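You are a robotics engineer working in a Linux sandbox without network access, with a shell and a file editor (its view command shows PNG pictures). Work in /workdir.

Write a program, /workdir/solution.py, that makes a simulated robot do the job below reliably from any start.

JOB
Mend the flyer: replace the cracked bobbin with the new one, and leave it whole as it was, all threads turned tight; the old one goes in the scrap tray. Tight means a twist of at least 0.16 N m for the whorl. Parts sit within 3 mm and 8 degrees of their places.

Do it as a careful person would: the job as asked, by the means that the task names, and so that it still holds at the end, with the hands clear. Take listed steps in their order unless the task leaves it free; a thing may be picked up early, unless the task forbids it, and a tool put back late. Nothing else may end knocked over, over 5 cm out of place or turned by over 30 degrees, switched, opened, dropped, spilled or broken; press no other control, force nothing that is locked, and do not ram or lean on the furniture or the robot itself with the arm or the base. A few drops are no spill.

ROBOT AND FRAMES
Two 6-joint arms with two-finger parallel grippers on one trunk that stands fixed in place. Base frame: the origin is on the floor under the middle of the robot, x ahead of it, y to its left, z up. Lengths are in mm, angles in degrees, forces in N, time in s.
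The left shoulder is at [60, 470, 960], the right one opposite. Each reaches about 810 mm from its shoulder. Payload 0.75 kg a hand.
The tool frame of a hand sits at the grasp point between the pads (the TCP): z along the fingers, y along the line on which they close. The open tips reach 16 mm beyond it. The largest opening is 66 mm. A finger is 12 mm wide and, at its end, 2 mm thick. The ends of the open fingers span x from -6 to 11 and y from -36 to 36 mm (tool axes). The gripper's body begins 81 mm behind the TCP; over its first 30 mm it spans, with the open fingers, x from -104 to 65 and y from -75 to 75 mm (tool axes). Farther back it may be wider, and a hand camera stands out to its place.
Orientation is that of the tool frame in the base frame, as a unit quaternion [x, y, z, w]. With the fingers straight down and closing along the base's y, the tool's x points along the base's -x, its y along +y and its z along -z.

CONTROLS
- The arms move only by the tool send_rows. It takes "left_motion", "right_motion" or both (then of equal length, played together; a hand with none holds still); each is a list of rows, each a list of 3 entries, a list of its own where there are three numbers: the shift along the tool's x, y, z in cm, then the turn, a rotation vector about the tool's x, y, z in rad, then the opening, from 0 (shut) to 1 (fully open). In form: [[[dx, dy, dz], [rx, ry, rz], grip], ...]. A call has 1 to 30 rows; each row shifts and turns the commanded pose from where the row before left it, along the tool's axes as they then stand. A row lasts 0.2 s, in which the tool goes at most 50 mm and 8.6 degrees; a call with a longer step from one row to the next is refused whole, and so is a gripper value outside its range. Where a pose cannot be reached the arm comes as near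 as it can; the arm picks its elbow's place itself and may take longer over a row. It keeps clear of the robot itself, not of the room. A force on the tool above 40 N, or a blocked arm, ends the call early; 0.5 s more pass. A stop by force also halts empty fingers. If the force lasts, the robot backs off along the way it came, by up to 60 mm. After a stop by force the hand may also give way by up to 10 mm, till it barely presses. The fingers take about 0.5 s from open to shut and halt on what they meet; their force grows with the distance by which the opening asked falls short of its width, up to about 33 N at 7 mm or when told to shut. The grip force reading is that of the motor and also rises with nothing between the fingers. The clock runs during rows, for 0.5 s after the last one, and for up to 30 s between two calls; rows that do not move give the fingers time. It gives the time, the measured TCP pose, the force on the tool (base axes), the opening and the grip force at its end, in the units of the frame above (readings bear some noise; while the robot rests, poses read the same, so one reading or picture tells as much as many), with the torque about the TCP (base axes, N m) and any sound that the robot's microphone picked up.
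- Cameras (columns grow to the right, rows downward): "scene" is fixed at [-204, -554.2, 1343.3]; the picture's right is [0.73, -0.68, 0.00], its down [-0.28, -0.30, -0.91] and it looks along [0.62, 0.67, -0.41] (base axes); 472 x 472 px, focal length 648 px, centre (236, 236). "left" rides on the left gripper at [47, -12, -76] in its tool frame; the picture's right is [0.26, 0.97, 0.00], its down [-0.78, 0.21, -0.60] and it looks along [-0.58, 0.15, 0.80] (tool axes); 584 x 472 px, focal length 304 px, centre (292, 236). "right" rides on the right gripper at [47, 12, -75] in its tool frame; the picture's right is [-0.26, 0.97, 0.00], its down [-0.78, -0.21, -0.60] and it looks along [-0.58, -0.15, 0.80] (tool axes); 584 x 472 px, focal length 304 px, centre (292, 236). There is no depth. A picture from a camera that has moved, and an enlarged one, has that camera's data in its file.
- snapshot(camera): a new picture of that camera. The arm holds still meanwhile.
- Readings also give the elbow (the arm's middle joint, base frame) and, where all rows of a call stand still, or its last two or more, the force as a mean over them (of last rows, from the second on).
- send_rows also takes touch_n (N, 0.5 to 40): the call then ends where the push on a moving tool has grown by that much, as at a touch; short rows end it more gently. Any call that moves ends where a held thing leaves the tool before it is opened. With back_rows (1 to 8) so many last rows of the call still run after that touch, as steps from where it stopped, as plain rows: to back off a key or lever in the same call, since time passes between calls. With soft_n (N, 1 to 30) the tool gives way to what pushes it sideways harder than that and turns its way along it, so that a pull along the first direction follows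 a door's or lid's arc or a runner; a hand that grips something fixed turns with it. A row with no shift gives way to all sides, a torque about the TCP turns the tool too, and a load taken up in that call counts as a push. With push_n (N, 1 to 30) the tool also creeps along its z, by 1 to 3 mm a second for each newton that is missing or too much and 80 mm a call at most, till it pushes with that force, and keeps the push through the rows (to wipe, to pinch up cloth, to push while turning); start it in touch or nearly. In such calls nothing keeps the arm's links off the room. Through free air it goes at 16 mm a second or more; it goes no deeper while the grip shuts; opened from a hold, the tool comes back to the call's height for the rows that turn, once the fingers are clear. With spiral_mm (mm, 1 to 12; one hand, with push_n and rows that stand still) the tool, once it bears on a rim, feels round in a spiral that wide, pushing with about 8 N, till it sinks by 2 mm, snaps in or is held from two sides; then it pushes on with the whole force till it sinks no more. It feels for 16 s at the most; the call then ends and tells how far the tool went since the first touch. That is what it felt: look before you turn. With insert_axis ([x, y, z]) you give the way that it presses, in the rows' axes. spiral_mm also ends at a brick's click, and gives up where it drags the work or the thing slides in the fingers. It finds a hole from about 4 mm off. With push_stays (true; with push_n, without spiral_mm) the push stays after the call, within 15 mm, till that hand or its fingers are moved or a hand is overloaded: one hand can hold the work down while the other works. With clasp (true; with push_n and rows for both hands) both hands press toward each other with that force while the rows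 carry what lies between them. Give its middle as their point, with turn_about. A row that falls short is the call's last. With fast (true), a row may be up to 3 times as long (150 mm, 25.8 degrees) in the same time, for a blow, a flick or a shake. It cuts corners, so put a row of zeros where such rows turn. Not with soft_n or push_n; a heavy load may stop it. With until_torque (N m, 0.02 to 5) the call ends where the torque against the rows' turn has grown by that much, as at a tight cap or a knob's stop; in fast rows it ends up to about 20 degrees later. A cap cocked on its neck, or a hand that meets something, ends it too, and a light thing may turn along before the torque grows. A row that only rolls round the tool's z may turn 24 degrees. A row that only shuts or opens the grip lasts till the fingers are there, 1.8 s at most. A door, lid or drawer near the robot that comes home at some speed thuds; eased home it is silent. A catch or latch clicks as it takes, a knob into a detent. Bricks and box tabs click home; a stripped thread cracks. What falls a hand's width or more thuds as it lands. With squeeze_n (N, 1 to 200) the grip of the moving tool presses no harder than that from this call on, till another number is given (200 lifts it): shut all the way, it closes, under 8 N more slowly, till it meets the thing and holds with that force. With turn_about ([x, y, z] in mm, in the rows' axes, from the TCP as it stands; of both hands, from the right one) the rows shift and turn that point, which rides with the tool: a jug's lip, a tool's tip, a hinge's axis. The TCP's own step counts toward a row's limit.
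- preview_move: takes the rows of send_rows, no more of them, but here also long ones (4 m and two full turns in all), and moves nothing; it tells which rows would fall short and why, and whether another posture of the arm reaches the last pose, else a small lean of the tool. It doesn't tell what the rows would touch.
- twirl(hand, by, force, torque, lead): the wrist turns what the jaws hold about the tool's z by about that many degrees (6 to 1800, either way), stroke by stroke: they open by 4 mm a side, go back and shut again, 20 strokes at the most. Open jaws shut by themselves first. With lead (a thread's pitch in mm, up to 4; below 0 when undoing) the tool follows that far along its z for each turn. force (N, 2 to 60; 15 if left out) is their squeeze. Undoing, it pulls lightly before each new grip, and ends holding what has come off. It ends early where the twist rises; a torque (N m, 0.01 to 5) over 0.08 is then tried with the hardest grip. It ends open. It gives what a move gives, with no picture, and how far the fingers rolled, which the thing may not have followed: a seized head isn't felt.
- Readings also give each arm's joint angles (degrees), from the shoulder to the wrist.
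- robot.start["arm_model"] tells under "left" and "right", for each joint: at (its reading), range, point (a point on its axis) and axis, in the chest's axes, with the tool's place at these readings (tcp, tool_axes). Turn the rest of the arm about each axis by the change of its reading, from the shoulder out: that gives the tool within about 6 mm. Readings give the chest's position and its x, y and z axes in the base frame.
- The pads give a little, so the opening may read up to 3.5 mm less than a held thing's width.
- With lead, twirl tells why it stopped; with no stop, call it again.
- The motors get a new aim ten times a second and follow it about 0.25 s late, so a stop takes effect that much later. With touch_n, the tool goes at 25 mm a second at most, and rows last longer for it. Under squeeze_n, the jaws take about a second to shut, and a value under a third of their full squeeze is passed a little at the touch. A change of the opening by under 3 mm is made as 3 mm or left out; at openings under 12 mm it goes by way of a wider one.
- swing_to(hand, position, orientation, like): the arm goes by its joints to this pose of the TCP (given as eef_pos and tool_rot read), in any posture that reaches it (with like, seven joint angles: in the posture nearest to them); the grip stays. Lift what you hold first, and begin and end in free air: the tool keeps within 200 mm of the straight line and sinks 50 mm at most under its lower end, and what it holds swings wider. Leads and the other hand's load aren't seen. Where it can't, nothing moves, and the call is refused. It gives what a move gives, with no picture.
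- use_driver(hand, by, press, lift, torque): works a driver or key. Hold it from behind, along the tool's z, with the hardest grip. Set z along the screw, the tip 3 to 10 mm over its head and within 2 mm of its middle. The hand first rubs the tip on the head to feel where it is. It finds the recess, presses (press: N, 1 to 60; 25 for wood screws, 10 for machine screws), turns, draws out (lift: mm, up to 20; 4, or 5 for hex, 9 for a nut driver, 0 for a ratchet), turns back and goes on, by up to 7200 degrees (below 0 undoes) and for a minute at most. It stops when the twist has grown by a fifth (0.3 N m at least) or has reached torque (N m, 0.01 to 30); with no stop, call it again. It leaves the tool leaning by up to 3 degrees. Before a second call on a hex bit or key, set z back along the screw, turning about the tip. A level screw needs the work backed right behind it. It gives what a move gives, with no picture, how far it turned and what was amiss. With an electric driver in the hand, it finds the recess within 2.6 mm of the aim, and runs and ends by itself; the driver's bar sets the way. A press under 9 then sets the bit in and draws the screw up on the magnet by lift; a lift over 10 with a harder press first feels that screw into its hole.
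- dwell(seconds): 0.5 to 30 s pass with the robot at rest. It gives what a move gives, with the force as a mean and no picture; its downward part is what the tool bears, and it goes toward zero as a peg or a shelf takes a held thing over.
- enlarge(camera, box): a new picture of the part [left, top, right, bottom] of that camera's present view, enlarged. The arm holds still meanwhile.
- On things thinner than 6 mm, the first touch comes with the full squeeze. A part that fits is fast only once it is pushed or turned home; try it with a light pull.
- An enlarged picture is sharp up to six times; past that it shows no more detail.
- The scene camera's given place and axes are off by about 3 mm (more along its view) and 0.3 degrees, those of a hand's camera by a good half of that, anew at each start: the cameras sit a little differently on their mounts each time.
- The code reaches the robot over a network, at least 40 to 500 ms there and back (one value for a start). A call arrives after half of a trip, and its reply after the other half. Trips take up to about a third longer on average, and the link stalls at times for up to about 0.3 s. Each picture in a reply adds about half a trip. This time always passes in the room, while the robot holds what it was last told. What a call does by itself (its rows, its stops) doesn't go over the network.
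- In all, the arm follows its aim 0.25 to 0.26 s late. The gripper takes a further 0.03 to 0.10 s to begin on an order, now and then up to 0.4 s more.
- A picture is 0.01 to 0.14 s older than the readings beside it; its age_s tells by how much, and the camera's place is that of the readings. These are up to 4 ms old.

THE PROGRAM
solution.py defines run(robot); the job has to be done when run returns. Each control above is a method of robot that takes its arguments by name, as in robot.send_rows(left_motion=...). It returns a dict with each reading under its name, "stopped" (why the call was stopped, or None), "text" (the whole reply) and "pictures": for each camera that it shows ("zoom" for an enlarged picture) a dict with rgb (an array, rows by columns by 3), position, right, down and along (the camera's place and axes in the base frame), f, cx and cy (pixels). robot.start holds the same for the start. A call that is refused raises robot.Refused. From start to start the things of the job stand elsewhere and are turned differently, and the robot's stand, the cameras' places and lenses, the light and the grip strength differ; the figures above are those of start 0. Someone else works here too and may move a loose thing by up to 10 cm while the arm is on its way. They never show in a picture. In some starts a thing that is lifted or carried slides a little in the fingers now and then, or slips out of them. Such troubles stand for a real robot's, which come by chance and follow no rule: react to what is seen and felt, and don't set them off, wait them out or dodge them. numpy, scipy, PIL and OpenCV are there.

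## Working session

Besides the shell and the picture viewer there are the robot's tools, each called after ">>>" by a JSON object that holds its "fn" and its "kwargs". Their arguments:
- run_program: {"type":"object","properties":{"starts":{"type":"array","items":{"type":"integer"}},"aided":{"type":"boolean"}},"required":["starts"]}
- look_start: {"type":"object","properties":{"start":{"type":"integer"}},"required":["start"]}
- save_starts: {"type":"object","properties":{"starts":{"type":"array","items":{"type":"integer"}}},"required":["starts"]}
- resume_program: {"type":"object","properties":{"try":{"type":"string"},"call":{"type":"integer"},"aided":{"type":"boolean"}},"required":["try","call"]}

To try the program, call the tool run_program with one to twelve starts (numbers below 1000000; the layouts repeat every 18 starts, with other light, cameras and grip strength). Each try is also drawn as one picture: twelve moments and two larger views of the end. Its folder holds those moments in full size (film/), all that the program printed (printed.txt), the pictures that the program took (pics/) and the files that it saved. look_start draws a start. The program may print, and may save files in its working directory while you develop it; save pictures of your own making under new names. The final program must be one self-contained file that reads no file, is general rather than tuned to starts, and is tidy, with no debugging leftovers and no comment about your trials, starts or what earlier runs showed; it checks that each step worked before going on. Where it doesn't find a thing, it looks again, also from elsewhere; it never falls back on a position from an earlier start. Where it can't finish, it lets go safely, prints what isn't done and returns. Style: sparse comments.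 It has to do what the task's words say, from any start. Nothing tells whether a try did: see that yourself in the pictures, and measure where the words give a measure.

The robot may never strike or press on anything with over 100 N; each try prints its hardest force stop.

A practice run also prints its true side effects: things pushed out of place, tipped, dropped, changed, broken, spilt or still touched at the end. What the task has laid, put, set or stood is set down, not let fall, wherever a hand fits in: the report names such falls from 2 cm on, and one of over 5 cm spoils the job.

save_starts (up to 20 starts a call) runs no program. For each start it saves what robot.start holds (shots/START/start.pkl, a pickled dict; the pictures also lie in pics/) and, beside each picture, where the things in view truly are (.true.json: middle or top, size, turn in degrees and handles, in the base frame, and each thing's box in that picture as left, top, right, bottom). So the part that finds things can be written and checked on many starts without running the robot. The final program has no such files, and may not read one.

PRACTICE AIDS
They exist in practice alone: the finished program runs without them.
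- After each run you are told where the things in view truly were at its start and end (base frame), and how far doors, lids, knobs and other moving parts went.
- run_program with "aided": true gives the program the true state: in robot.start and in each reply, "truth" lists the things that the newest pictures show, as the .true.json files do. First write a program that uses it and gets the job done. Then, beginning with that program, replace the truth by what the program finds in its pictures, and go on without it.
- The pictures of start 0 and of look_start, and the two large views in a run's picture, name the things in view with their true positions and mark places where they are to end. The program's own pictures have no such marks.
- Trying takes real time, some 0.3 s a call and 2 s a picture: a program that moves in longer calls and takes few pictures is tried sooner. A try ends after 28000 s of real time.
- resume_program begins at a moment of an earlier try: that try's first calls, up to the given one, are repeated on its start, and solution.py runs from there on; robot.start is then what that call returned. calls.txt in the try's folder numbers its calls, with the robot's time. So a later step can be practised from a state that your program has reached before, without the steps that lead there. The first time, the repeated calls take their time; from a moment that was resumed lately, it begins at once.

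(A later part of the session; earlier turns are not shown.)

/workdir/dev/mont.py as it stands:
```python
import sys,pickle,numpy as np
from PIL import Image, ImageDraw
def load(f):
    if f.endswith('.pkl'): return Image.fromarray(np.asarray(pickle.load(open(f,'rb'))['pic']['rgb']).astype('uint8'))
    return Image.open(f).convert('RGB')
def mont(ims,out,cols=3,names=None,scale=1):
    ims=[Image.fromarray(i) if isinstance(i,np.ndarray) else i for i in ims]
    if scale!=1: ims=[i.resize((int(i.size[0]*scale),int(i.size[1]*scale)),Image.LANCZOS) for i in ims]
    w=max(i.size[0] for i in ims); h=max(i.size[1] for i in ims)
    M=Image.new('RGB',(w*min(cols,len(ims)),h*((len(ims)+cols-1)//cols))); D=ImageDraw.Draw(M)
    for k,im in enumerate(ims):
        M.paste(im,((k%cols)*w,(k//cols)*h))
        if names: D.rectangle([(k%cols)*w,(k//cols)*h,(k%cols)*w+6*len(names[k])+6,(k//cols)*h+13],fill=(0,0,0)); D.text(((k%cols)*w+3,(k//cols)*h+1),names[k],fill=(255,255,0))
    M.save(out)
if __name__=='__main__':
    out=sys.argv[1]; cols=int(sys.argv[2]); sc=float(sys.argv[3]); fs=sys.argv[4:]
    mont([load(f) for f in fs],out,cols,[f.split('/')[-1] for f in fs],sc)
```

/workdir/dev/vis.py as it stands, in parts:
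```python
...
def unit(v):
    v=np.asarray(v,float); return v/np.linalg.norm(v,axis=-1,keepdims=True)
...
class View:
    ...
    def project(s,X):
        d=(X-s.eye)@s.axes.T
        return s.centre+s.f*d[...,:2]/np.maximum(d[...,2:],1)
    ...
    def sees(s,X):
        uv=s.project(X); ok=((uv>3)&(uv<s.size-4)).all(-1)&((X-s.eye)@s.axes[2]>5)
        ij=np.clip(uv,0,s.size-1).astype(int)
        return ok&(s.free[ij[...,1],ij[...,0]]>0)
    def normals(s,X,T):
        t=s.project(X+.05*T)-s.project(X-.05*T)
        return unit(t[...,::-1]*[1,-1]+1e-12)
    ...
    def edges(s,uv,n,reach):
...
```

View /workdir/start0/pics/000_scene.png

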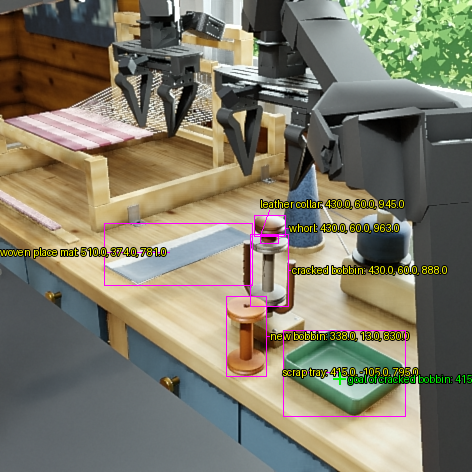

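```bash
cd /workdir; ls runs/010_start3 runs/010_start3/*/ | head -80; cat runs/010_start3/calls.txt | cut -c1-200 | head -80; cat shots/0/pics/*scene*.true.json | python3 -m json.tool | tr -d ' \n' | cut -c1-3000
```

```text
runs/010_start3:
a.pkl
b.pkl
c.pkl
calls.txt
e0.pkl
e1.pkl
e2.pkl
e3.pkl
e4.pkl
e5.pkl
film
film.png
pics
printed.txt
solution.py
z0.pkl
z1.pkl
z2.pkl
z3.pkl
z4.pkl
z5.pkl
zz.pkl

runs/010_start3/film/:
00_0s.png
01_11s.png
02_18s.png
03_29s.png
04_35s.png
05_49s.png
06_57s.png
07_70s.png
08_76s.png
09_89s.png
10_97s.png
11_103s.png

runs/010_start3/pics/:
000_left.json
000_left.png
000_right.json
000_right.png
000_scene.json
000_scene.png
003_left.json
003_left.png
007_left.json
007_left.png
016_left.json
016_left.png
028_left.json
028_left.png
029_zoom.json
029_zoom.png
037_left.json
037_left.png
038_zoom.json
038_zoom.png
046_left.json
046_left.png
047_zoom.json
047_zoom.png
055_left.json
055_left.png
056_zoom.json
056_zoom.png
064_left.json
064_left.png
065_zoom.json
065_zoom.png
072_left.json
072_left.png
073_zoom.json
073_zoom.png
076_zoom.json
076_zoom.png
1 1.7 s swing_to
2 3.3 s swing_to
3 3.5 s snapshot
4 6.0 s send_rows
5 7.6 s send_rows
6 7.8 s snapshot
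7 9.8 s send_rows
8 11.4 s send_rows
9 13.0 s send_rows
10 14.6 s send_rows
11 16.2 s send_rows
12 17.9 s send_rows
13 18.2 s snapshot
14 20.3 s send_rows
15 21.8 s send_rows
16 23.5 s send_rows
17 25.1 s send_rows
18 26.6 s send_rows
19 29.4 s send_rows
20 31.3 s send_rows
21 35.2 s send_rows
22 35.5 s snapshot
23 35.9 s enlarge
24 37.1 s send_rows
25 38.6 s send_rows
26 43.9 s send_rows
27 45.4 s send_rows
28 49.2 s send_rows
29 49.4 s snapshot
30 49.9 s enlarge
31 51.0 s send_rows
32 52.5 s send_rows
33 56.8 s send_rows
34 58.1 s send_rows
35 61.9 s send_rows
36 62.1 s snapshot
37 62.5 s enlarge
38 63.9 s send_rows
39 65.8 s send_rows
40 70.2 s send_rows
41 71.7 s send_rows
42 75.6 s send_rows
43 75.8 s snapshot
44 76.2 s enlarge
45 77.6 s send_rows
46 79.1 s send_rows
47 84.1 s send_rows
48 85.5 s send_rows
49 89.2 s send_rows
50 89.5 s snapshot
51 89.9 s enlarge
52 91.0 s send_rows
53 92.6 s send_rows
54 96.8 s send_rows
55 98.3 s send_rows
56 100.7 s send_rows
57 101.0 s snapshot
58 101.3 s enlarge
59 102.7 s send_rows
60 102.9 s enlarge
{"time_s":0.0,"things":[{"name":"newbobbin","centre":[338.0,13.0,830.0],"size":[56.0,53.0,100.0],"yaw":169.0,"tilt":0,"foot_top_z":[780.0,880.0],"box":[226,296,266,376]},{"name":"leathercollar","centre":[430.0,60.0,945.0],"size":[26.0,25.0,14.0],"yaw":-90.0,"tilt":0,"foot_top_z":[938.0,952.0],"box":[260,235,278,243]},{"name":"whorl","centre":[430.0,60.0,963.0],"size":[46.0,46.0,20.0],"yaw":-90.0,"tilt":0,"foot_top_z":[953.0,972.0],"box":[254,215,285,236]},{"name":"crackedbobbin","centre":[430.0,60.0,888.0],"size":[56.0,53.0,100.0],"yaw":-90.0,"tilt":0,"foot_top_z":[838.0,938.0],"box":[250,234,288,306]},{"name":"scraptrayinside","top":[415.0,-105.0,784.0],"size":[124.0,104.0],"yaw":-90.0},{"name":"scraptray","centre":[415.0,-105.0,795.0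],"size":[135.0,115.0,30.0],"yaw":-90.0,"tilt":0,"foot_top_z":[780.0,810.0],"box":[283,330,405,416]},{"name":"cakeofyarn","centre":[480.0,-285.0,807.0],"size":[82.0,82.0,54.0],"yaw":-90.0,"tilt":0,"foot_top_z":[780.0,834.0]},{"name":"wovenplacemat","centre":[510.0,374.0,781.0],"corners":[[359.0,431.0,781.0],[361.0,321.0,781.0],[661.0,318.0,781.0],[660.0,429.0,781.0]],"top_z":785.0,"own_corners":[[661.0,318.0,781.0],[660.0,320.0,783.0],[363.0,322.0,783.0],[361.0,321.0,781.0]],"lies_open":0.52,"box":[104,223,252,285]}]}
```

```bash
cd /workdir; python3 dev/mont.py pics/m.png 3 1 runs/010_start3/{a,b,c,e0,z3,zz}.pkl; cat runs/010_start3/printed.txt | cut -c1-260 | head -70
```

```text
0.6210454046564899 [430.47  72.86 835.29] [2.59 0.9  0.48]
   settle 0 [ 39.14 -33.33 -40.68] 1.74 [47.99 31.29 50.12  0.04 99.88  0.16]
      asked [ -0.3   20.79 -30.05  -1.19  10.55  -0.35] got [ -0.39  21.97 -33.37  -1.21  12.26  -0.3 ]
   settle 1 [-1.06 -0.13 -4.78] 0.46 [ 47.6   53.26  16.76  -1.16 112.14  -0.14]
      asked [0.09 0.5  0.   0.   0.27 0.  ] got [ 0.08  0.56 -0.4  -0.04  0.61 -0.09]
   settle 2 [ 0.14 -0.53 -1.38] 0.35 [ 47.68  53.82  16.36  -1.2  112.75  -0.23]
0.644015468898098 [431.55  71.57 837.67] [2.88 1.12 0.09]
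   settle 0 [  1.31  -1.4  -23.02] 0.42 [ 47.68  53.82  16.36  -1.2  112.75  -0.23]
      asked [-0.   -4.11 12.56  0.06 -8.44 -0.24] got [-0.04 -4.56 13.22 -0.01 -8.51 -0.13]
   settle 1 [ 0.51 -1.5  -1.02] 0.23 [ 47.64  49.27  29.57  -1.22 104.23  -0.36]
      asked [ 0.07  0.1   0.    0.   -0.41  0.  ] got [ 0.2   0.16 -0.61 -0.03  0.09 -0.03]
   settle 2 [ 1.01  0.6  -2.52] 0.25 [ 47.83  49.43  28.97  -1.25 104.32  -0.39]
      asked [-0.12  0.26  0.    0.   -0.06  0.  ] got [-0.13 -0.05  0.06  0.06 -0.15  0.1 ]
   settle 3 [ 0.01  0.2  -2.72] 0.41 [ 47.71  49.37  29.02  -1.19 104.17  -0.29]
      asked [-0.01  0.28  0.    0.    0.06  0.  ] got [ 0.01  0.73 -0.37 -0.02  0.15  0.01]
   settle 4 [-0.29  0.6   2.48] 0.23 [ 47.72  50.11  28.65  -1.21 104.32  -0.28]
      asked [-0.02 -0.25  0.    0.    0.18  0.  ] got [-0.02 -0.32  1.19 -0.01 -0.61 -0.11]
   settle 5 [ 0.11 -0.2   5.38] 0.41 [ 47.7   49.79  29.84  -1.22 103.71  -0.39]
      asked [ 0.01 -0.56  0.    0.   -0.07  0.  ] got [-0.03 -0.29  0.53  0.02 -0.49  0.09]
0.6484262722521317 [432.3   70.26 837.77] [2.84 0.95 0.05] [  0.01   1.06 125.55]
   settle 0 [ 0.08 -1.33  5.39] 0.35 [ 47.67  49.49  30.37  -1.21 103.22  -0.3 ]
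      asked [ 0.09 -0.57  0.    0.   -0.3   0.  ] got [ 0.17  0.04 -0.25 -0.12 -0.36  0.14]
   settle 1 [-0.32  0.87  4.59] 0.37 [ 47.84  49.54  30.12  -1.33 102.86  -0.16]
      asked [-0.04 -0.47  0.    0.    0.24  0.  ] got [ 0.02 -0.35 -0.4   0.01  0.5  -0.1 ]
   settle 2 [ 0.38  0.47 -0.91] 0.56 [ 47.86  49.18  29.72  -1.32 103.36  -0.26]
      asked [-0.06  0.09  0.    0.    0.03  0.  ] got [-0.06  0.09 -0.34 -0.    0.25 -0.06]
   settle 3 [-0.02  0.07 -1.81] 0.56 [ 47.8   49.27  29.37  -1.32 103.61  -0.32]
      asked [-0.    0.19  0.    0.    0.03  0.  ] got [ 0.    0.01 -0.04 -0.    0.03 -0.  ]
   settle 4 [-0.02  0.07 -1.91] 0.56 [ 47.8   49.28  29.33  -1.32 103.64  -0.32]
      asked [-0.    0.2   0.    0.    0.03  0.  ] got [ 0.02  0.21  0.21 -0.01 -0.16  0.13]
   settle 5 [0.08 0.27 1.19] 0.37 [ 47.83  49.49  29.54  -1.33 103.48  -0.19]
open t 29.4 p [434.6  63.6 969.3] p-cmd [ -0.31   0.31 -15.63] q [  47.8   49.6   28.9   -1.3  103.9 -159.7] lag [-0.04 -1.74  0.23  0.1  -0.43 -0.62] F [ 1.7 -2.6  0.5] w 58.9 0.0 tw -0.04
grip t 31.3 p [436.2  64.8 969.2] p-cmd [  1.29   1.51 -15.73] q [  47.6   49.6   29.    -1.4  103.8 -160.3] lag [ 0.18 -1.51 -0.24  0.08 -0.03 -0.06] F [-0.27  0.78  0.49] w 44.9 17.2 tw -0.07
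turned t 35.2 p [434.6  63.9 970.1] p-cmd [ -0.31   0.61 -14.83] q [ 47.7  49.6  28.7  -1.2 104.1 159.1] lag [ 0.05 -1.61  0.13 -0.1  -0.42  0.55] F [-6.5  6.9 -2.7] w 43.7 15.4 tw 0.04
[([430.0, 60.0, 964.0], -143.0, 0)]
pull t 37.1 p [434.3  64.  970. ] p-cmd [  0.11  -0.35 -35.17] q [ 47.8  49.6  28.8  -1.2 104.1 159.2] lag [-0.01 -3.45 -0.37 -0.03 -0.13 -0.07] F [ 0.9 -1.2 -8.6] w 43.7 15.3 tw 0.00
[([430.0, 60.0, 964.0], -143.0, 0)]
open t 43.9 p [435.1  64.1 972.7] p-cmd [  0.1    0.64 -13.73] q [  47.7   49.6   28.2   -1.3  104.3 -160.8] lag [ 0.02 -1.51  0.17  0.09 -0.37 -0.12] F [-4.8  4.4 -1.7] w 59.7 0.1 tw -0.00
grip t 45.4 p [435.2  65.  972.7] p-cmd [  0.2    1.54 -13.73] q [  47.6   49.3   28.8   -1.2  104.1 -160.8] lag [ 0.13 -1.02 -0.77 -0.01  0.13 -0.16] F [-3.12  3.73  0.21] w 44.9 17.6 tw 0.01
turned t 49.2 p [434.1  64.9 973.7] p-cmd [ -0.9    1.44 -12.73] q [ 47.7  49.2  28.9  -1.3 104.2 158.2] lag [ 0.02 -1.01 -0.61  0.05 -0.17  0.95] F [ 2.3 -4.   9.6] w 44.5 17.0 tw 0.04
[([430.0, 60.0, 965.0], 178.0, 0)]
pull t 51.0 p [433.9  64.8 974. ] p-cmd [  0.36  -0.71 -34.66] q [ 47.8  49.2  28.8  -1.2 104.2 158.4] lag [-0.02 -3.41 -0.37 -0.01 -0.07 -0.27] F [ 4.8 -6.8 -7.5] w 44.5 17.2 tw -0.03
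[([430.0, 60.0, 965.0], 178.0, 0)]
open t 56.8 p [434.4  64.7 976.7] p-cmd [ -0.03   0.17 -13.27] q [  47.7   48.9   28.7   -1.3  104.2 -161.5] lag [ 0.01 -1.24 -0.26 -0.01 -0.01 -0.25] F [ 1.3 -2.9  1.2] w 59.7 0.1 tw 0.01
grip t 58.1 p [435.2  65.4 976.8] p-cmd [  0.77   0.87 -13.17] q [  47.6   48.9   28.8   -1.4  104.2 -161.7] lag [ 0.09 -1.4   0.05  0.09 -0.23 -0.14] F [-0.31  1.03  0.58] w 44.9 16.9 tw -0.02
turned t 61.9 p [433.8  65.2 977.4] p-cmd [ -0.63   0.67 -12.57] q [ 47.7  49.   28.5  -1.3 104.6 157.2] lag [-0.03 -1.19 -0.23  0.07 -0.25  0.98] F [-0.3 -0.3 -0.4] w 44.1 14.7 tw 0.03
[([430.0, 60.0, 966.0], 127.0, 0)]
pull t 63.9 p [433.6  65.3 977.8] p-cmd [  0.52  -0.69 -34.5 ] q [ 47.7  49.   28.5  -1.3 104.6 157.5] lag [-0.01 -3.33 -0.49 -0.01 -0.03 -0.42] F [ -0.3   0.  -14.6] w 44.1 14.5 tw -0.05
[([430.0, 60.0, 966.0], 128.0, 0)]
open t 70.2 p [434.6  65.6 978.1] p-cmd [  0.54   0.69 -15.52] q [  47.7   48.9   28.6   -1.5  104.5 -162.1] lag [ 0.05 -1.62  0.    0.13 -0.25 -0.69] F [ 5.  -5.5  3. ] w 58.9 0.1 tw 0.01
grip t 71.7 p [434.1  65.7 976. ] p-cmd [  0.04   0.79 -17.62] q [  47.7   49.    28.7   -1.4  104.5 -162.8] lag [ 0.08 -1.68 -0.3  -0.05 -0.17  0.12] F [-0.96  1.27  0.03] w 44.9 18.2 tw 0.01
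turned t 75.6 p [433.8  65.8 976.5] p-cmd [ -0.26   0.89 -17.12] q [ 47.7  48.7  29.3  -1.3 104.2 156.5] lag [ 0.05 -1.29 -0.93 -0.01  0.22  0.77] F [ 4.1 -3.7  3.1] w 44.5 17.5 tw 0.06
[([430.0, 60.0, 967.0], 88.0, 0)]
pull t 77.6 p [433.7  65.6 977.7] p-cmd [  0.57  -0.94 -33.67] q [ 47.8  48.6  29.2  -1.4 104.3 156.3] lag [-0.03 -3.36 -0.27  0.03 -0.09  0.14] F [ 7.7 -6.7  0.3] w 44.5 17.5 tw 0.06
[([430.0, 60.0, 967.0], 89.0, 0)]
open t 84.1 p [434.   66.1 981.4] p-cmd [ -0.08   0.61 -11.31] q [  47.7   48.2   29.3   -1.4  104.2 -162.9] lag [ 0.01 -1.07 -0.2   0.08 -0.16 -0.64] F [ 3.1 -3.7  2.6] w 59.3 0.1 tw -0.05
grip t 85.5 p [434.5  65.4 980.5] p-cmd [  0.42  -0.09 -12.21] q [  47.7   48.5   28.8   -1.4  104.3 -163.7] lag [ 0.03 -1.32  0.1  -0.01 -0.14  0.09] F [-0.2  -0.34  0.98] w 45.2 17.5 tw -0.03
turned t 89.2 p [433.9  65.4 981.4] p-cmd [ -0.18  -0.09 -11.31] q [ 47.7  48.4  28.7  -1.3 104.4 155.6] lag [-0.02 -1.31  0.26 -0.   -0.36  0.82] F [-6.1  7.3  1. ] w 45.2 17.4 tw -0.00
[([430.0, 60.0, 969.0], 49.0, 1)]
pull t 91.0 p [434.2  65.1 985.2] p-cmd [  1.19  -1.28 -31.06] q [ 47.7  48.5  27.8  -1.3 104.9 155.8] lag [ 0.02 -3.44  0.4  -0.04 -0.44 -0.23] F [-0.5 -1.  -2.5] w 45.2 17.3 tw -0.00
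[([430.0, 60.0, 973.0], 49.0, 1)]
open t 96.8 p [434.1  65.1 987.4] p-cmd [  0.02  -0.1  -10.19] q [  47.7   48.4   27.7   -1.3  104.9 -163.7] lag [ 0.01 -1.21  0.28 -0.05 -0.34 -0.65] F [ 1.1 -1.3  0.4] w 59.3 0.0 tw -0.01
grip t 98.3 p [434.5  65.8 983. ] p-cmd [  0.42   0.6  -14.59] q [  47.7   48.1   29.    -1.4  104.1 -164.4] lag [ 0.06 -1.07 -0.85  0.03  0.34 -0.02] F [ 0.67 -0.65  0.75] w 44.1 17.7 tw 0.03
STOP stopped in row 9 (left hand): the force on the tool passed its limit at 57 N (the readings are from after the stop); the commanded pose is now the measured one
turned t 100.7 p [429.6  85.6 984.4] p-cmd [0. 0. 0.] q [ 46.9  48.2  28.9  -2.1 109.3 -30.2] lag [0. 0. 0. 0. 0. 0.] F [-7.6  4.7  8.5] w 26.1 5.8 tw 0.22
[([430.0, 60.0, 968.0], 49.0, 0)]
pull t 102.7 p [ 435.3   87.7 1003.3] p-cmd [  6.7    1.03 -14.75] q [ 46.4  45.9  29.4  -2.5 108.  -29.6] lag [ 0.46 -0.93 -1.2   0.38  1.6  -0.47] F [ 5.3 -4.5  1.7] w 0.0 20.5 tw 0.02
[([430.0, 60.0, 968.0], -13.0, 0)]
```

View /workdir/pics/m.png

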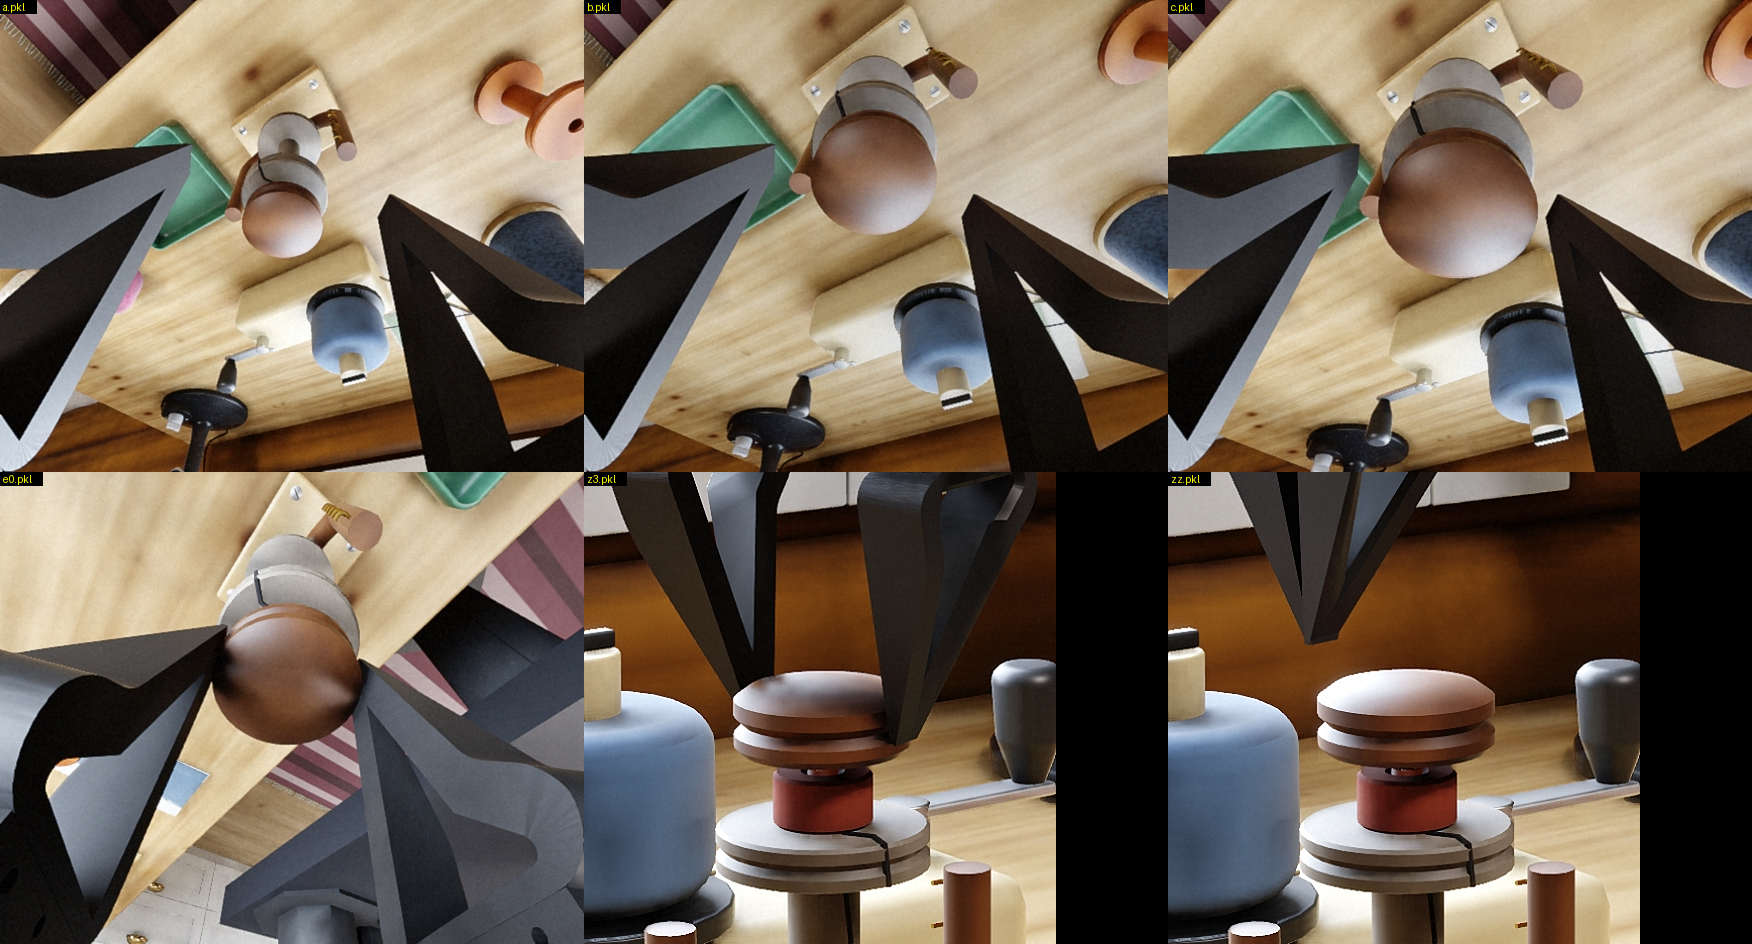

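```bash
cd /workdir; cat > dev/f1.py <<'E'
import pickle,glob,numpy as np,cv2
from vis import *
from mont import mont
from scipy.spatial.transform import Rotation as Rot
acc={}
for s in range(18):
    d=pickle.load(open(f'../shots/{s}/start.pkl','rb'))
    for n in('left','right'):
        p=d['pictures'][n]; R=Rot.from_quat(d[n+'_tool_rot']).as_matrix(); t=np.array(d[n+'_eef_pos'])
        print(s,n,np.round(R.T@(np.array(p['position'])-t),1),np.round(R.T@p['along'],3),round(p['f'],1),p['cx'],p['cy'],d[n+'_grip_width'])
        acc.setdefault(n,[]).append(np.asarray(p['rgb']))
mont([np.uint8(255*(np.mean(acc[n],0)/255)**.6) for n in acc],'../pics/m.png',2,scale=1.6)
E
cd dev; python3 f1.py
```

```text
0 left [ 47.7 -12.8 -76.6] [-0.576  0.15   0.804] 304.3 292.0 236.0 65.9
0 right [ 48.   11.8 -76.5] [-0.577 -0.156  0.802] 304.3 292.0 236.0 65.9
1 left [ 47.7 -12.8 -76.1] [-0.578  0.154  0.801] 304.3 292.0 236.0 66.0
1 right [ 47.7  12.  -76.1] [-0.578 -0.151  0.802] 304.3 292.0 236.0 66.0
2 left [ 47.1 -12.6 -76.2] [-0.576  0.155  0.803] 304.3 292.0 236.0 65.9
2 right [ 46.8  11.9 -76.1] [-0.577 -0.151  0.803] 304.3 292.0 236.0 65.9
3 left [ 46.9 -13.  -76.3] [-0.576  0.153  0.803] 304.3 292.0 236.0 65.9
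3 right [ 47.3  11.5 -76.2] [-0.578 -0.153  0.802] 304.3 292.0 236.0 65.9
4 left [ 46.5 -12.6 -76.5] [-0.575  0.154  0.804] 304.3 292.0 236.0 66.0
4 right [ 45.9  12.8 -76.8] [-0.575 -0.152  0.804] 304.3 292.0 236.0 66.0
5 left [ 47.3 -12.7 -76.1] [-0.577  0.155  0.802] 304.3 292.0 236.0 66.0
5 right [ 47.5  11.9 -76.2] [-0.577 -0.15   0.803] 304.3 292.0 236.0 66.0
6 left [ 47.4 -12.5 -76.2] [-0.575  0.155  0.804] 304.3 292.0 236.0 66.0
6 right [ 47.9  13.  -76. ] [-0.575 -0.153  0.804] 304.3 292.0 236.0 66.0
7 left [ 46.9 -12.7 -76.5] [-0.575  0.155  0.803] 304.3 292.0 236.0 65.9
7 right [ 46.5  12.9 -76.1] [-0.577 -0.151  0.802] 304.3 292.0 236.0 65.9
8 left [ 47.2 -12.3 -76.5] [-0.577  0.152  0.802] 304.3 292.0 236.0 65.9
8 right [ 48.2  12.2 -76.4] [-0.578 -0.152  0.802] 304.3 292.0 236.0 65.9
9 left [ 47.1 -12.2 -76.3] [-0.577  0.154  0.802] 304.3 292.0 236.0 66.1
9 right [ 47.1  13.6 -76.2] [-0.578 -0.154  0.802] 304.3 292.0 236.0 66.1
10 left [ 47.3 -12.7 -76.1] [-0.576  0.152  0.803] 304.3 292.0 236.0 66.1
10 right [ 47.2  11.9 -76.3] [-0.576 -0.154  0.803] 304.3 292.0 236.0 66.1
11 left [ 47.4 -12.7 -76.2] [-0.577  0.151  0.803] 304.3 292.0 236.0 66.1
11 right [ 47.5  11.5 -76.2] [-0.577 -0.154  0.802] 304.3 292.0 236.0 66.1
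12 left [ 47.1 -12.8 -76.3] [-0.577  0.153  0.802] 304.3 292.0 236.0 66.0
12 right [ 46.3  12.  -76.1] [-0.577 -0.154  0.802] 304.3 292.0 236.0 66.0
13 left [ 47.8 -12.2 -76.6] [-0.577  0.154  0.802] 304.3 292.0 236.0 66.0
13 right [ 48.   12.5 -76.2] [-0.578 -0.151  0.802] 304.3 292.0 236.0 66.0
14 left [ 47.2 -12.  -76.4] [-0.576  0.152  0.803] 304.3 292.0 236.0 66.0
14 right [ 48.1  12.8 -76.5] [-0.576 -0.152  0.803] 304.3 292.0 236.0 66.0
15 left [ 47.  -12.8 -76.5] [-0.576  0.153  0.803] 304.3 292.0 236.0 66.0
15 right [ 46.7  11.7 -76.5] [-0.576 -0.153  0.803] 304.3 292.0 236.0 66.0
16 left [ 46.6 -12.6 -76.2] [-0.576  0.154  0.802] 304.3 292.0 236.0 65.9
16 right [ 46.2  12.1 -76.4] [-0.577 -0.153  0.802] 304.3 292.0 236.0 65.9
17 left [ 47.5 -12.3 -76.2] [-0.577  0.152  0.803] 304.3 292.0 236.0 65.9
17 right [ 48.   12.4 -76.1] [-0.578 -0.152  0.801] 304.3 292.0 236.0 65.9
```

View /workdir/pics/m.png

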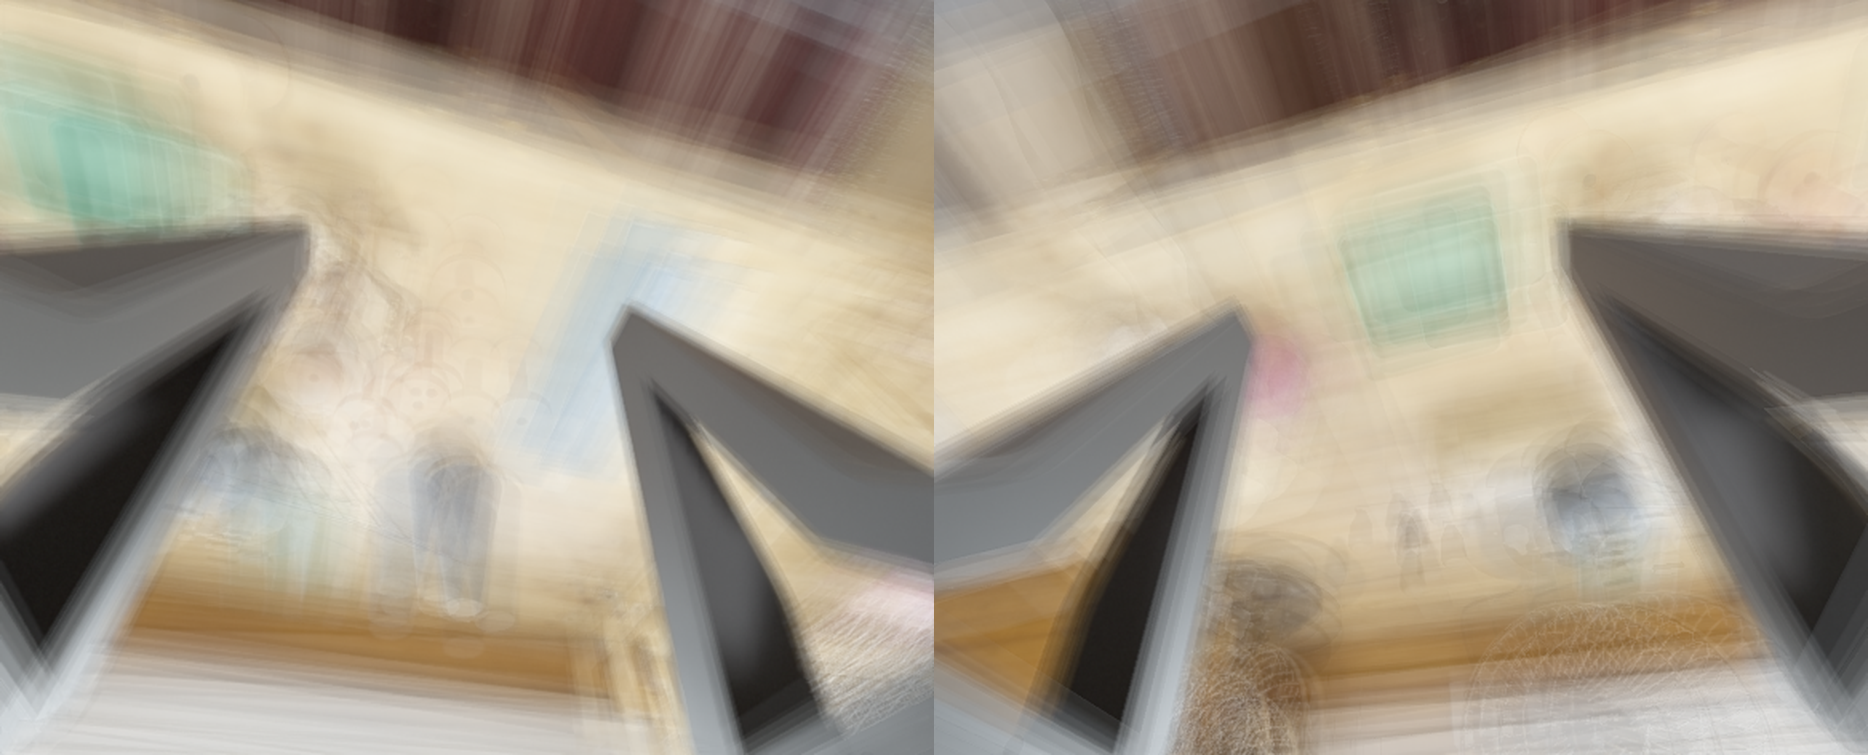

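```bash
cd /workdir; cat > dev/f2.py <<'E'
import pickle,glob,numpy as np,cv2
from vis import *
from mont import mont
np.set_printoptions(precision=2,suppress=True)
fs=['../runs/010_start3/%s.pkl'%t for t in('a','e0','e5')]+sorted(glob.glob('../runs/009_start2/*.pkl'))[:0]
for f in glob.glob('../runs/*/*.pkl'):
    d=pickle.load(open(f,'rb'))
    if isinstance(d,dict) and d.get('cam') in('left','right'): print(f,d['cam'],d['hand'],d['width'],round(d['pic']['f']))
def hull(w,s):
    P=[]
    for z,x0,x1,t in[(16,-4,4,2),(-55,-17,20,35)]:
        P+=[(x,s*(w/2+y),z) for x in(x0,x1) for y in(0,t)]
    return np.array(P,float)
ims=[]
for f in fs:
    d=pickle.load(open(f,'rb')); v=View(d['pic']); im=cv2.resize(np.uint8(255*(v.rgb/255)**.6),None,fx=1.5,fy=1.5)
    for s in(-1,1):
        uv=((v.project(hull(d['width'],s)@d['R'].T+d['p'])+.5)*1.5).astype(int)
        for a,b in[(0,1),(0,2),(1,3),(2,3),(0,4),(1,5),(2,6),(3,7),(4,5),(4,6),(6,7),(5,7)]: cv2.line(im,tuple(map(int,uv[a])),tuple(map(int,uv[b])),(0,255,0),1)
    ims.append(im)
mont(ims,'../pics/m.png',2)
E
cd dev; python3 f2.py | awk '{print $2,$3,$4,$5}' | sort | uniq -c
```

```text
      1 left left 0.0 304
      1 left left 12.9 304
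      2 left left 26.1 304
      2 left left 43.7 304
      1 left left 44.1 304
      2 left left 44.5 304
      1 left left 45.2 304
      1 left left 46.0 304
      1 left left 65.9 1021
     29 left left 65.9 304
      2 left left 65.9 513
      1 left left 65.9 598
      1 left left 65.9 651
      2 left left 65.9 717
      2 left left 65.9 898
      1 right right 66.1 304
```

View /workdir/pics/m.png

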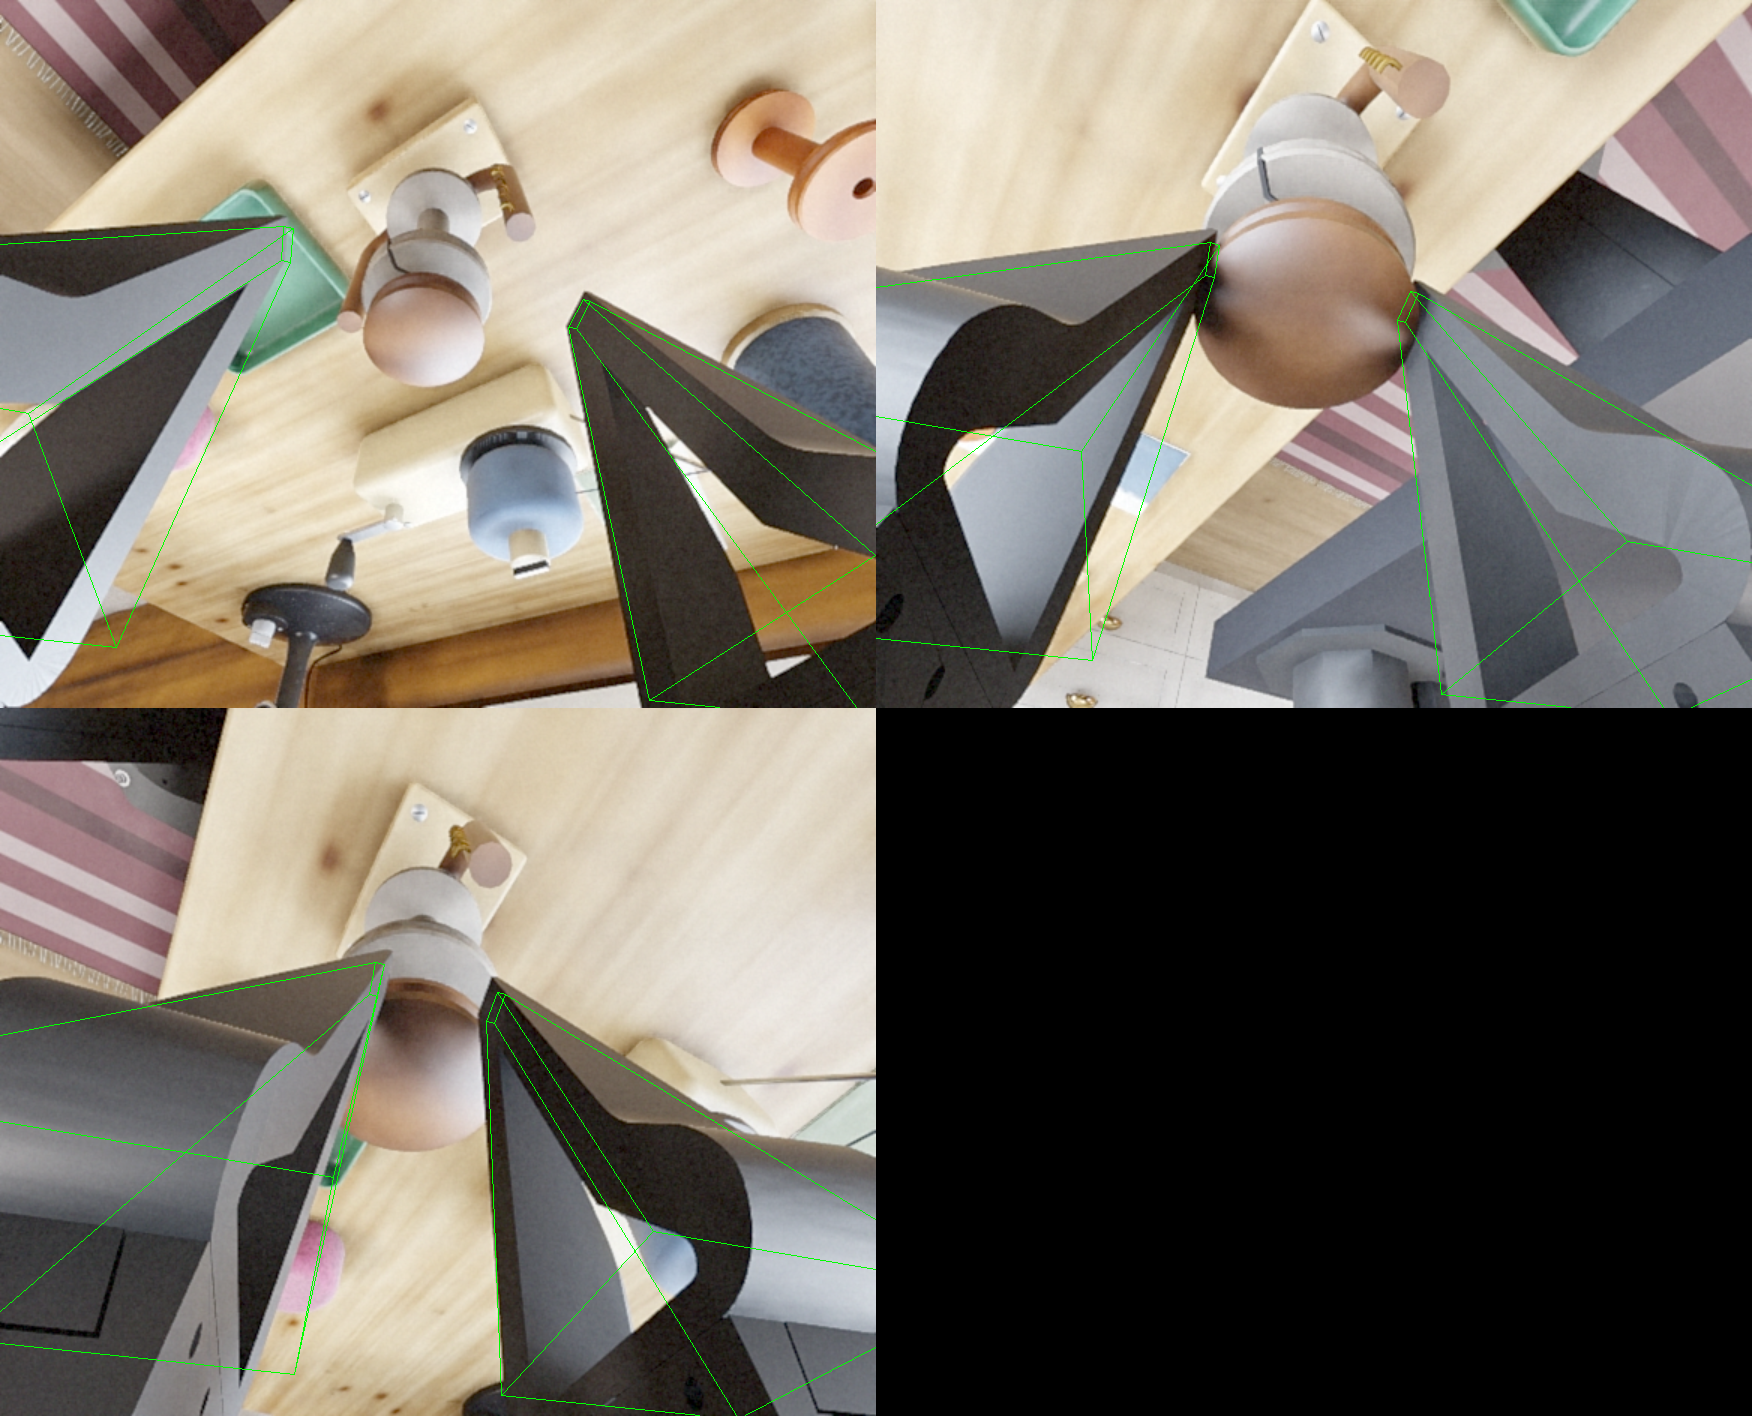

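```bash
cd /workdir; cat > dev/f3.py <<'E'
import pickle,glob,numpy as np,cv2
from vis import *
from mont import mont
from scipy.optimize import least_squares
np.set_printoptions(precision=2,suppress=True,linewidth=200)
cases=[]
for s in range(18):
    d=pickle.load(open(f'../shots/{s}/start.pkl','rb'))
    for n in('left','right'):
        cases.append((View(d['pictures'][n]),Rot.from_quat(d[n+'_tool_rot']).as_matrix(),np.array(d[n+'_eef_pos']),d[n+'_grip_width'],len(cases)))
for f in glob.glob('../runs/*_start3/*.pkl'):
    d=pickle.load(open(f,'rb'))
    if isinstance(d,dict) and d.get('cam')=='left' and d['pic']['f']<305 and 5<d['width']<60: cases.append((View(d['pic']),d['R'],d['p'],d['width'],6))
# params: tip lower (x,z), tip upper (x,y,z), lower far (x,y), upper far (x,y)
g=np.array([-4,16, 6,1,16, -13,0, 20,20.])
def segs(g,w):
    out=[]
    for s in(-1,1):
        A=np.array([g[0],s*w/2,g[1]]); B=np.array([g[2],s*(w/2+g[3]),g[4]]); B0=np.array([g[2],s*w/2,g[4]])
        C=np.array([g[5],s*(w/2+g[6]),-40]); D=np.array([g[7],s*(w/2+g[8]),-20])
        for P,Q,n in((A,C,24),(B,D,24),(A,B0,8)):
            t=np.linspace(.1,.9,n)[:,None]; out.append((P+t*(Q-P),np.tile(unit(Q-P),(n,1))))
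    return [np.vstack(c) for c in zip(*out)]
off=np.zeros((36,3))
for reach in(14,10,7,5,3,2,2):
    obs=[]
    for v,R,p,w,k in cases:
        X,T=segs(g,w); W=(X+off[k])@R.T+p; uv=v.project(W); n=v.normals(W,T@R.T); o,wt=v.edges(uv,n,reach); obs.append((uv+o[:,None]*n,n,wt*v.sees(W)))
    def res(x):
        gg=x[:9]; of=x[9:].reshape(36,3); r=[]
        for (v,R,p,w,k),(uv,n,wt) in zip(cases,obs):
            r.append(((v.project((segs(gg,w)[0]+of[k])@R.T+p)-uv)*n).sum(1)*wt)
        return np.r_[np.concatenate(r),of.ravel()*.3,of.mean(0)*5,(gg-g)*.2]
    x=least_squares(res,np.r_[g,off.ravel()],loss='cauchy',f_scale=reach*.3,max_nfev=8).x; g=x[:9]; off=x[9:].reshape(36,3)
    print(reach,g,np.median(np.abs(res(x))),off.std(0),off.mean(0))
print(off)
ims=[]
for v,R,p,w,k in cases[:3]+cases[-3:]:
    im=np.uint8(255*(v.rgb/255)**.6)
    for u in v.project((segs(g,w)[0]+off[k])@R.T+p): cv2.circle(im,(int(round(u[0])),int(round(u[1]))),1,(0,255,0),-1)
    ims.append(im)
mont(ims,'../pics/m.png',3)
E
cd dev; time python3 f3.py
```

```text
14 [ -1.7   15.41   6.96   1.26  16.33 -17.53   3.04  18.33  19.57] 1.4158640911327431 [0.94 1.04 1.41] [-0.08  0.01  0.01]
10 [ -1.26  15.35   7.55   4.84  15.62 -20.22   4.85  16.76  15.99] 0.6992039505393913 [2.28 2.18 5.19] [0.02 0.24 0.05]
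7 [ -1.14  15.44   7.95   4.33  15.39 -20.77   5.29  15.92  17.41] 0.3174447593316301 [2.44 2.25 5.12] [-0.01  0.19  0.05]
5 [ -1.14  15.5    8.31   3.17  15.39 -20.99   5.4   15.59  18.29] 0.23580718274835966 [2.5  2.27 4.92] [ 0.03  0.17 -0.05]
3 [ -1.12  15.47   8.36   3.01  15.37 -21.13   5.48  15.55  18.37] 0.21011635014850927 [2.53 2.3  4.99] [ 0.03  0.16 -0.03]
2 [ -1.12  15.44   8.36   3.06  15.34 -21.18   5.51  15.55  18.34] 0.18892971480777238 [2.55 2.31 5.03] [ 0.03  0.15 -0.02]
2 [ -1.12  15.44   8.36   3.05  15.35 -21.18   5.51  15.56  18.34] 0.18608714294210862 [2.56 2.32 5.05] [ 0.03  0.15 -0.02]
[[ -1.63  -0.49   3.75]
 [  2.97  -0.98   0.16]
 [ -0.33   0.83  -1.22]
 [  1.04  -1.83  -1.16]
 [ -1.08   0.86  -1.75]
 [ -1.94   1.61  -0.8 ]
 [ -1.98  -0.79   0.48]
 [ -0.44  -1.61  -2.48]
 [ -1.38   0.28  -0.81]
 [  0.08  -1.41   0.76]
 [ -0.86  -0.33   1.54]
 [  2.36  -0.46  -0.92]
 [  1.9   -0.31   0.9 ]
 [  2.37  -0.21  -1.53]
 [ -1.81   0.95  -0.69]
 [ -0.31   1.37  -0.63]
 [ -1.28  -0.68   2.91]
 [ 12.31  12.06 -27.04]
 [  1.73  -0.62  -2.07]
 [ -2.97   0.29   7.91]
 [ -0.     0.44   2.27]
 [ -1.88  -1.65   4.36]
 [ -0.34  -0.3    0.81]
 [ -1.72  -2.99   2.35]
 [  0.3   -0.57   1.98]
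 [ -0.5   -1.06   1.68]
 [  0.68  -0.69  -0.52]
 [  1.67  -0.04   1.07]
 [ -1.87   1.78   0.25]
 [ -1.26   2.2   -0.13]
 [ -0.91   1.22   1.26]
 [ -1.09   1.03  -0.3 ]
 [ -1.69  -0.56   2.26]
 [ -1.76  -2.29   4.91]
 [  2.17  -0.51  -1.73]
 [  0.57   1.03   1.62]]
real	0m29.754s
user	0m38.703s
sys	0m0.332s
```

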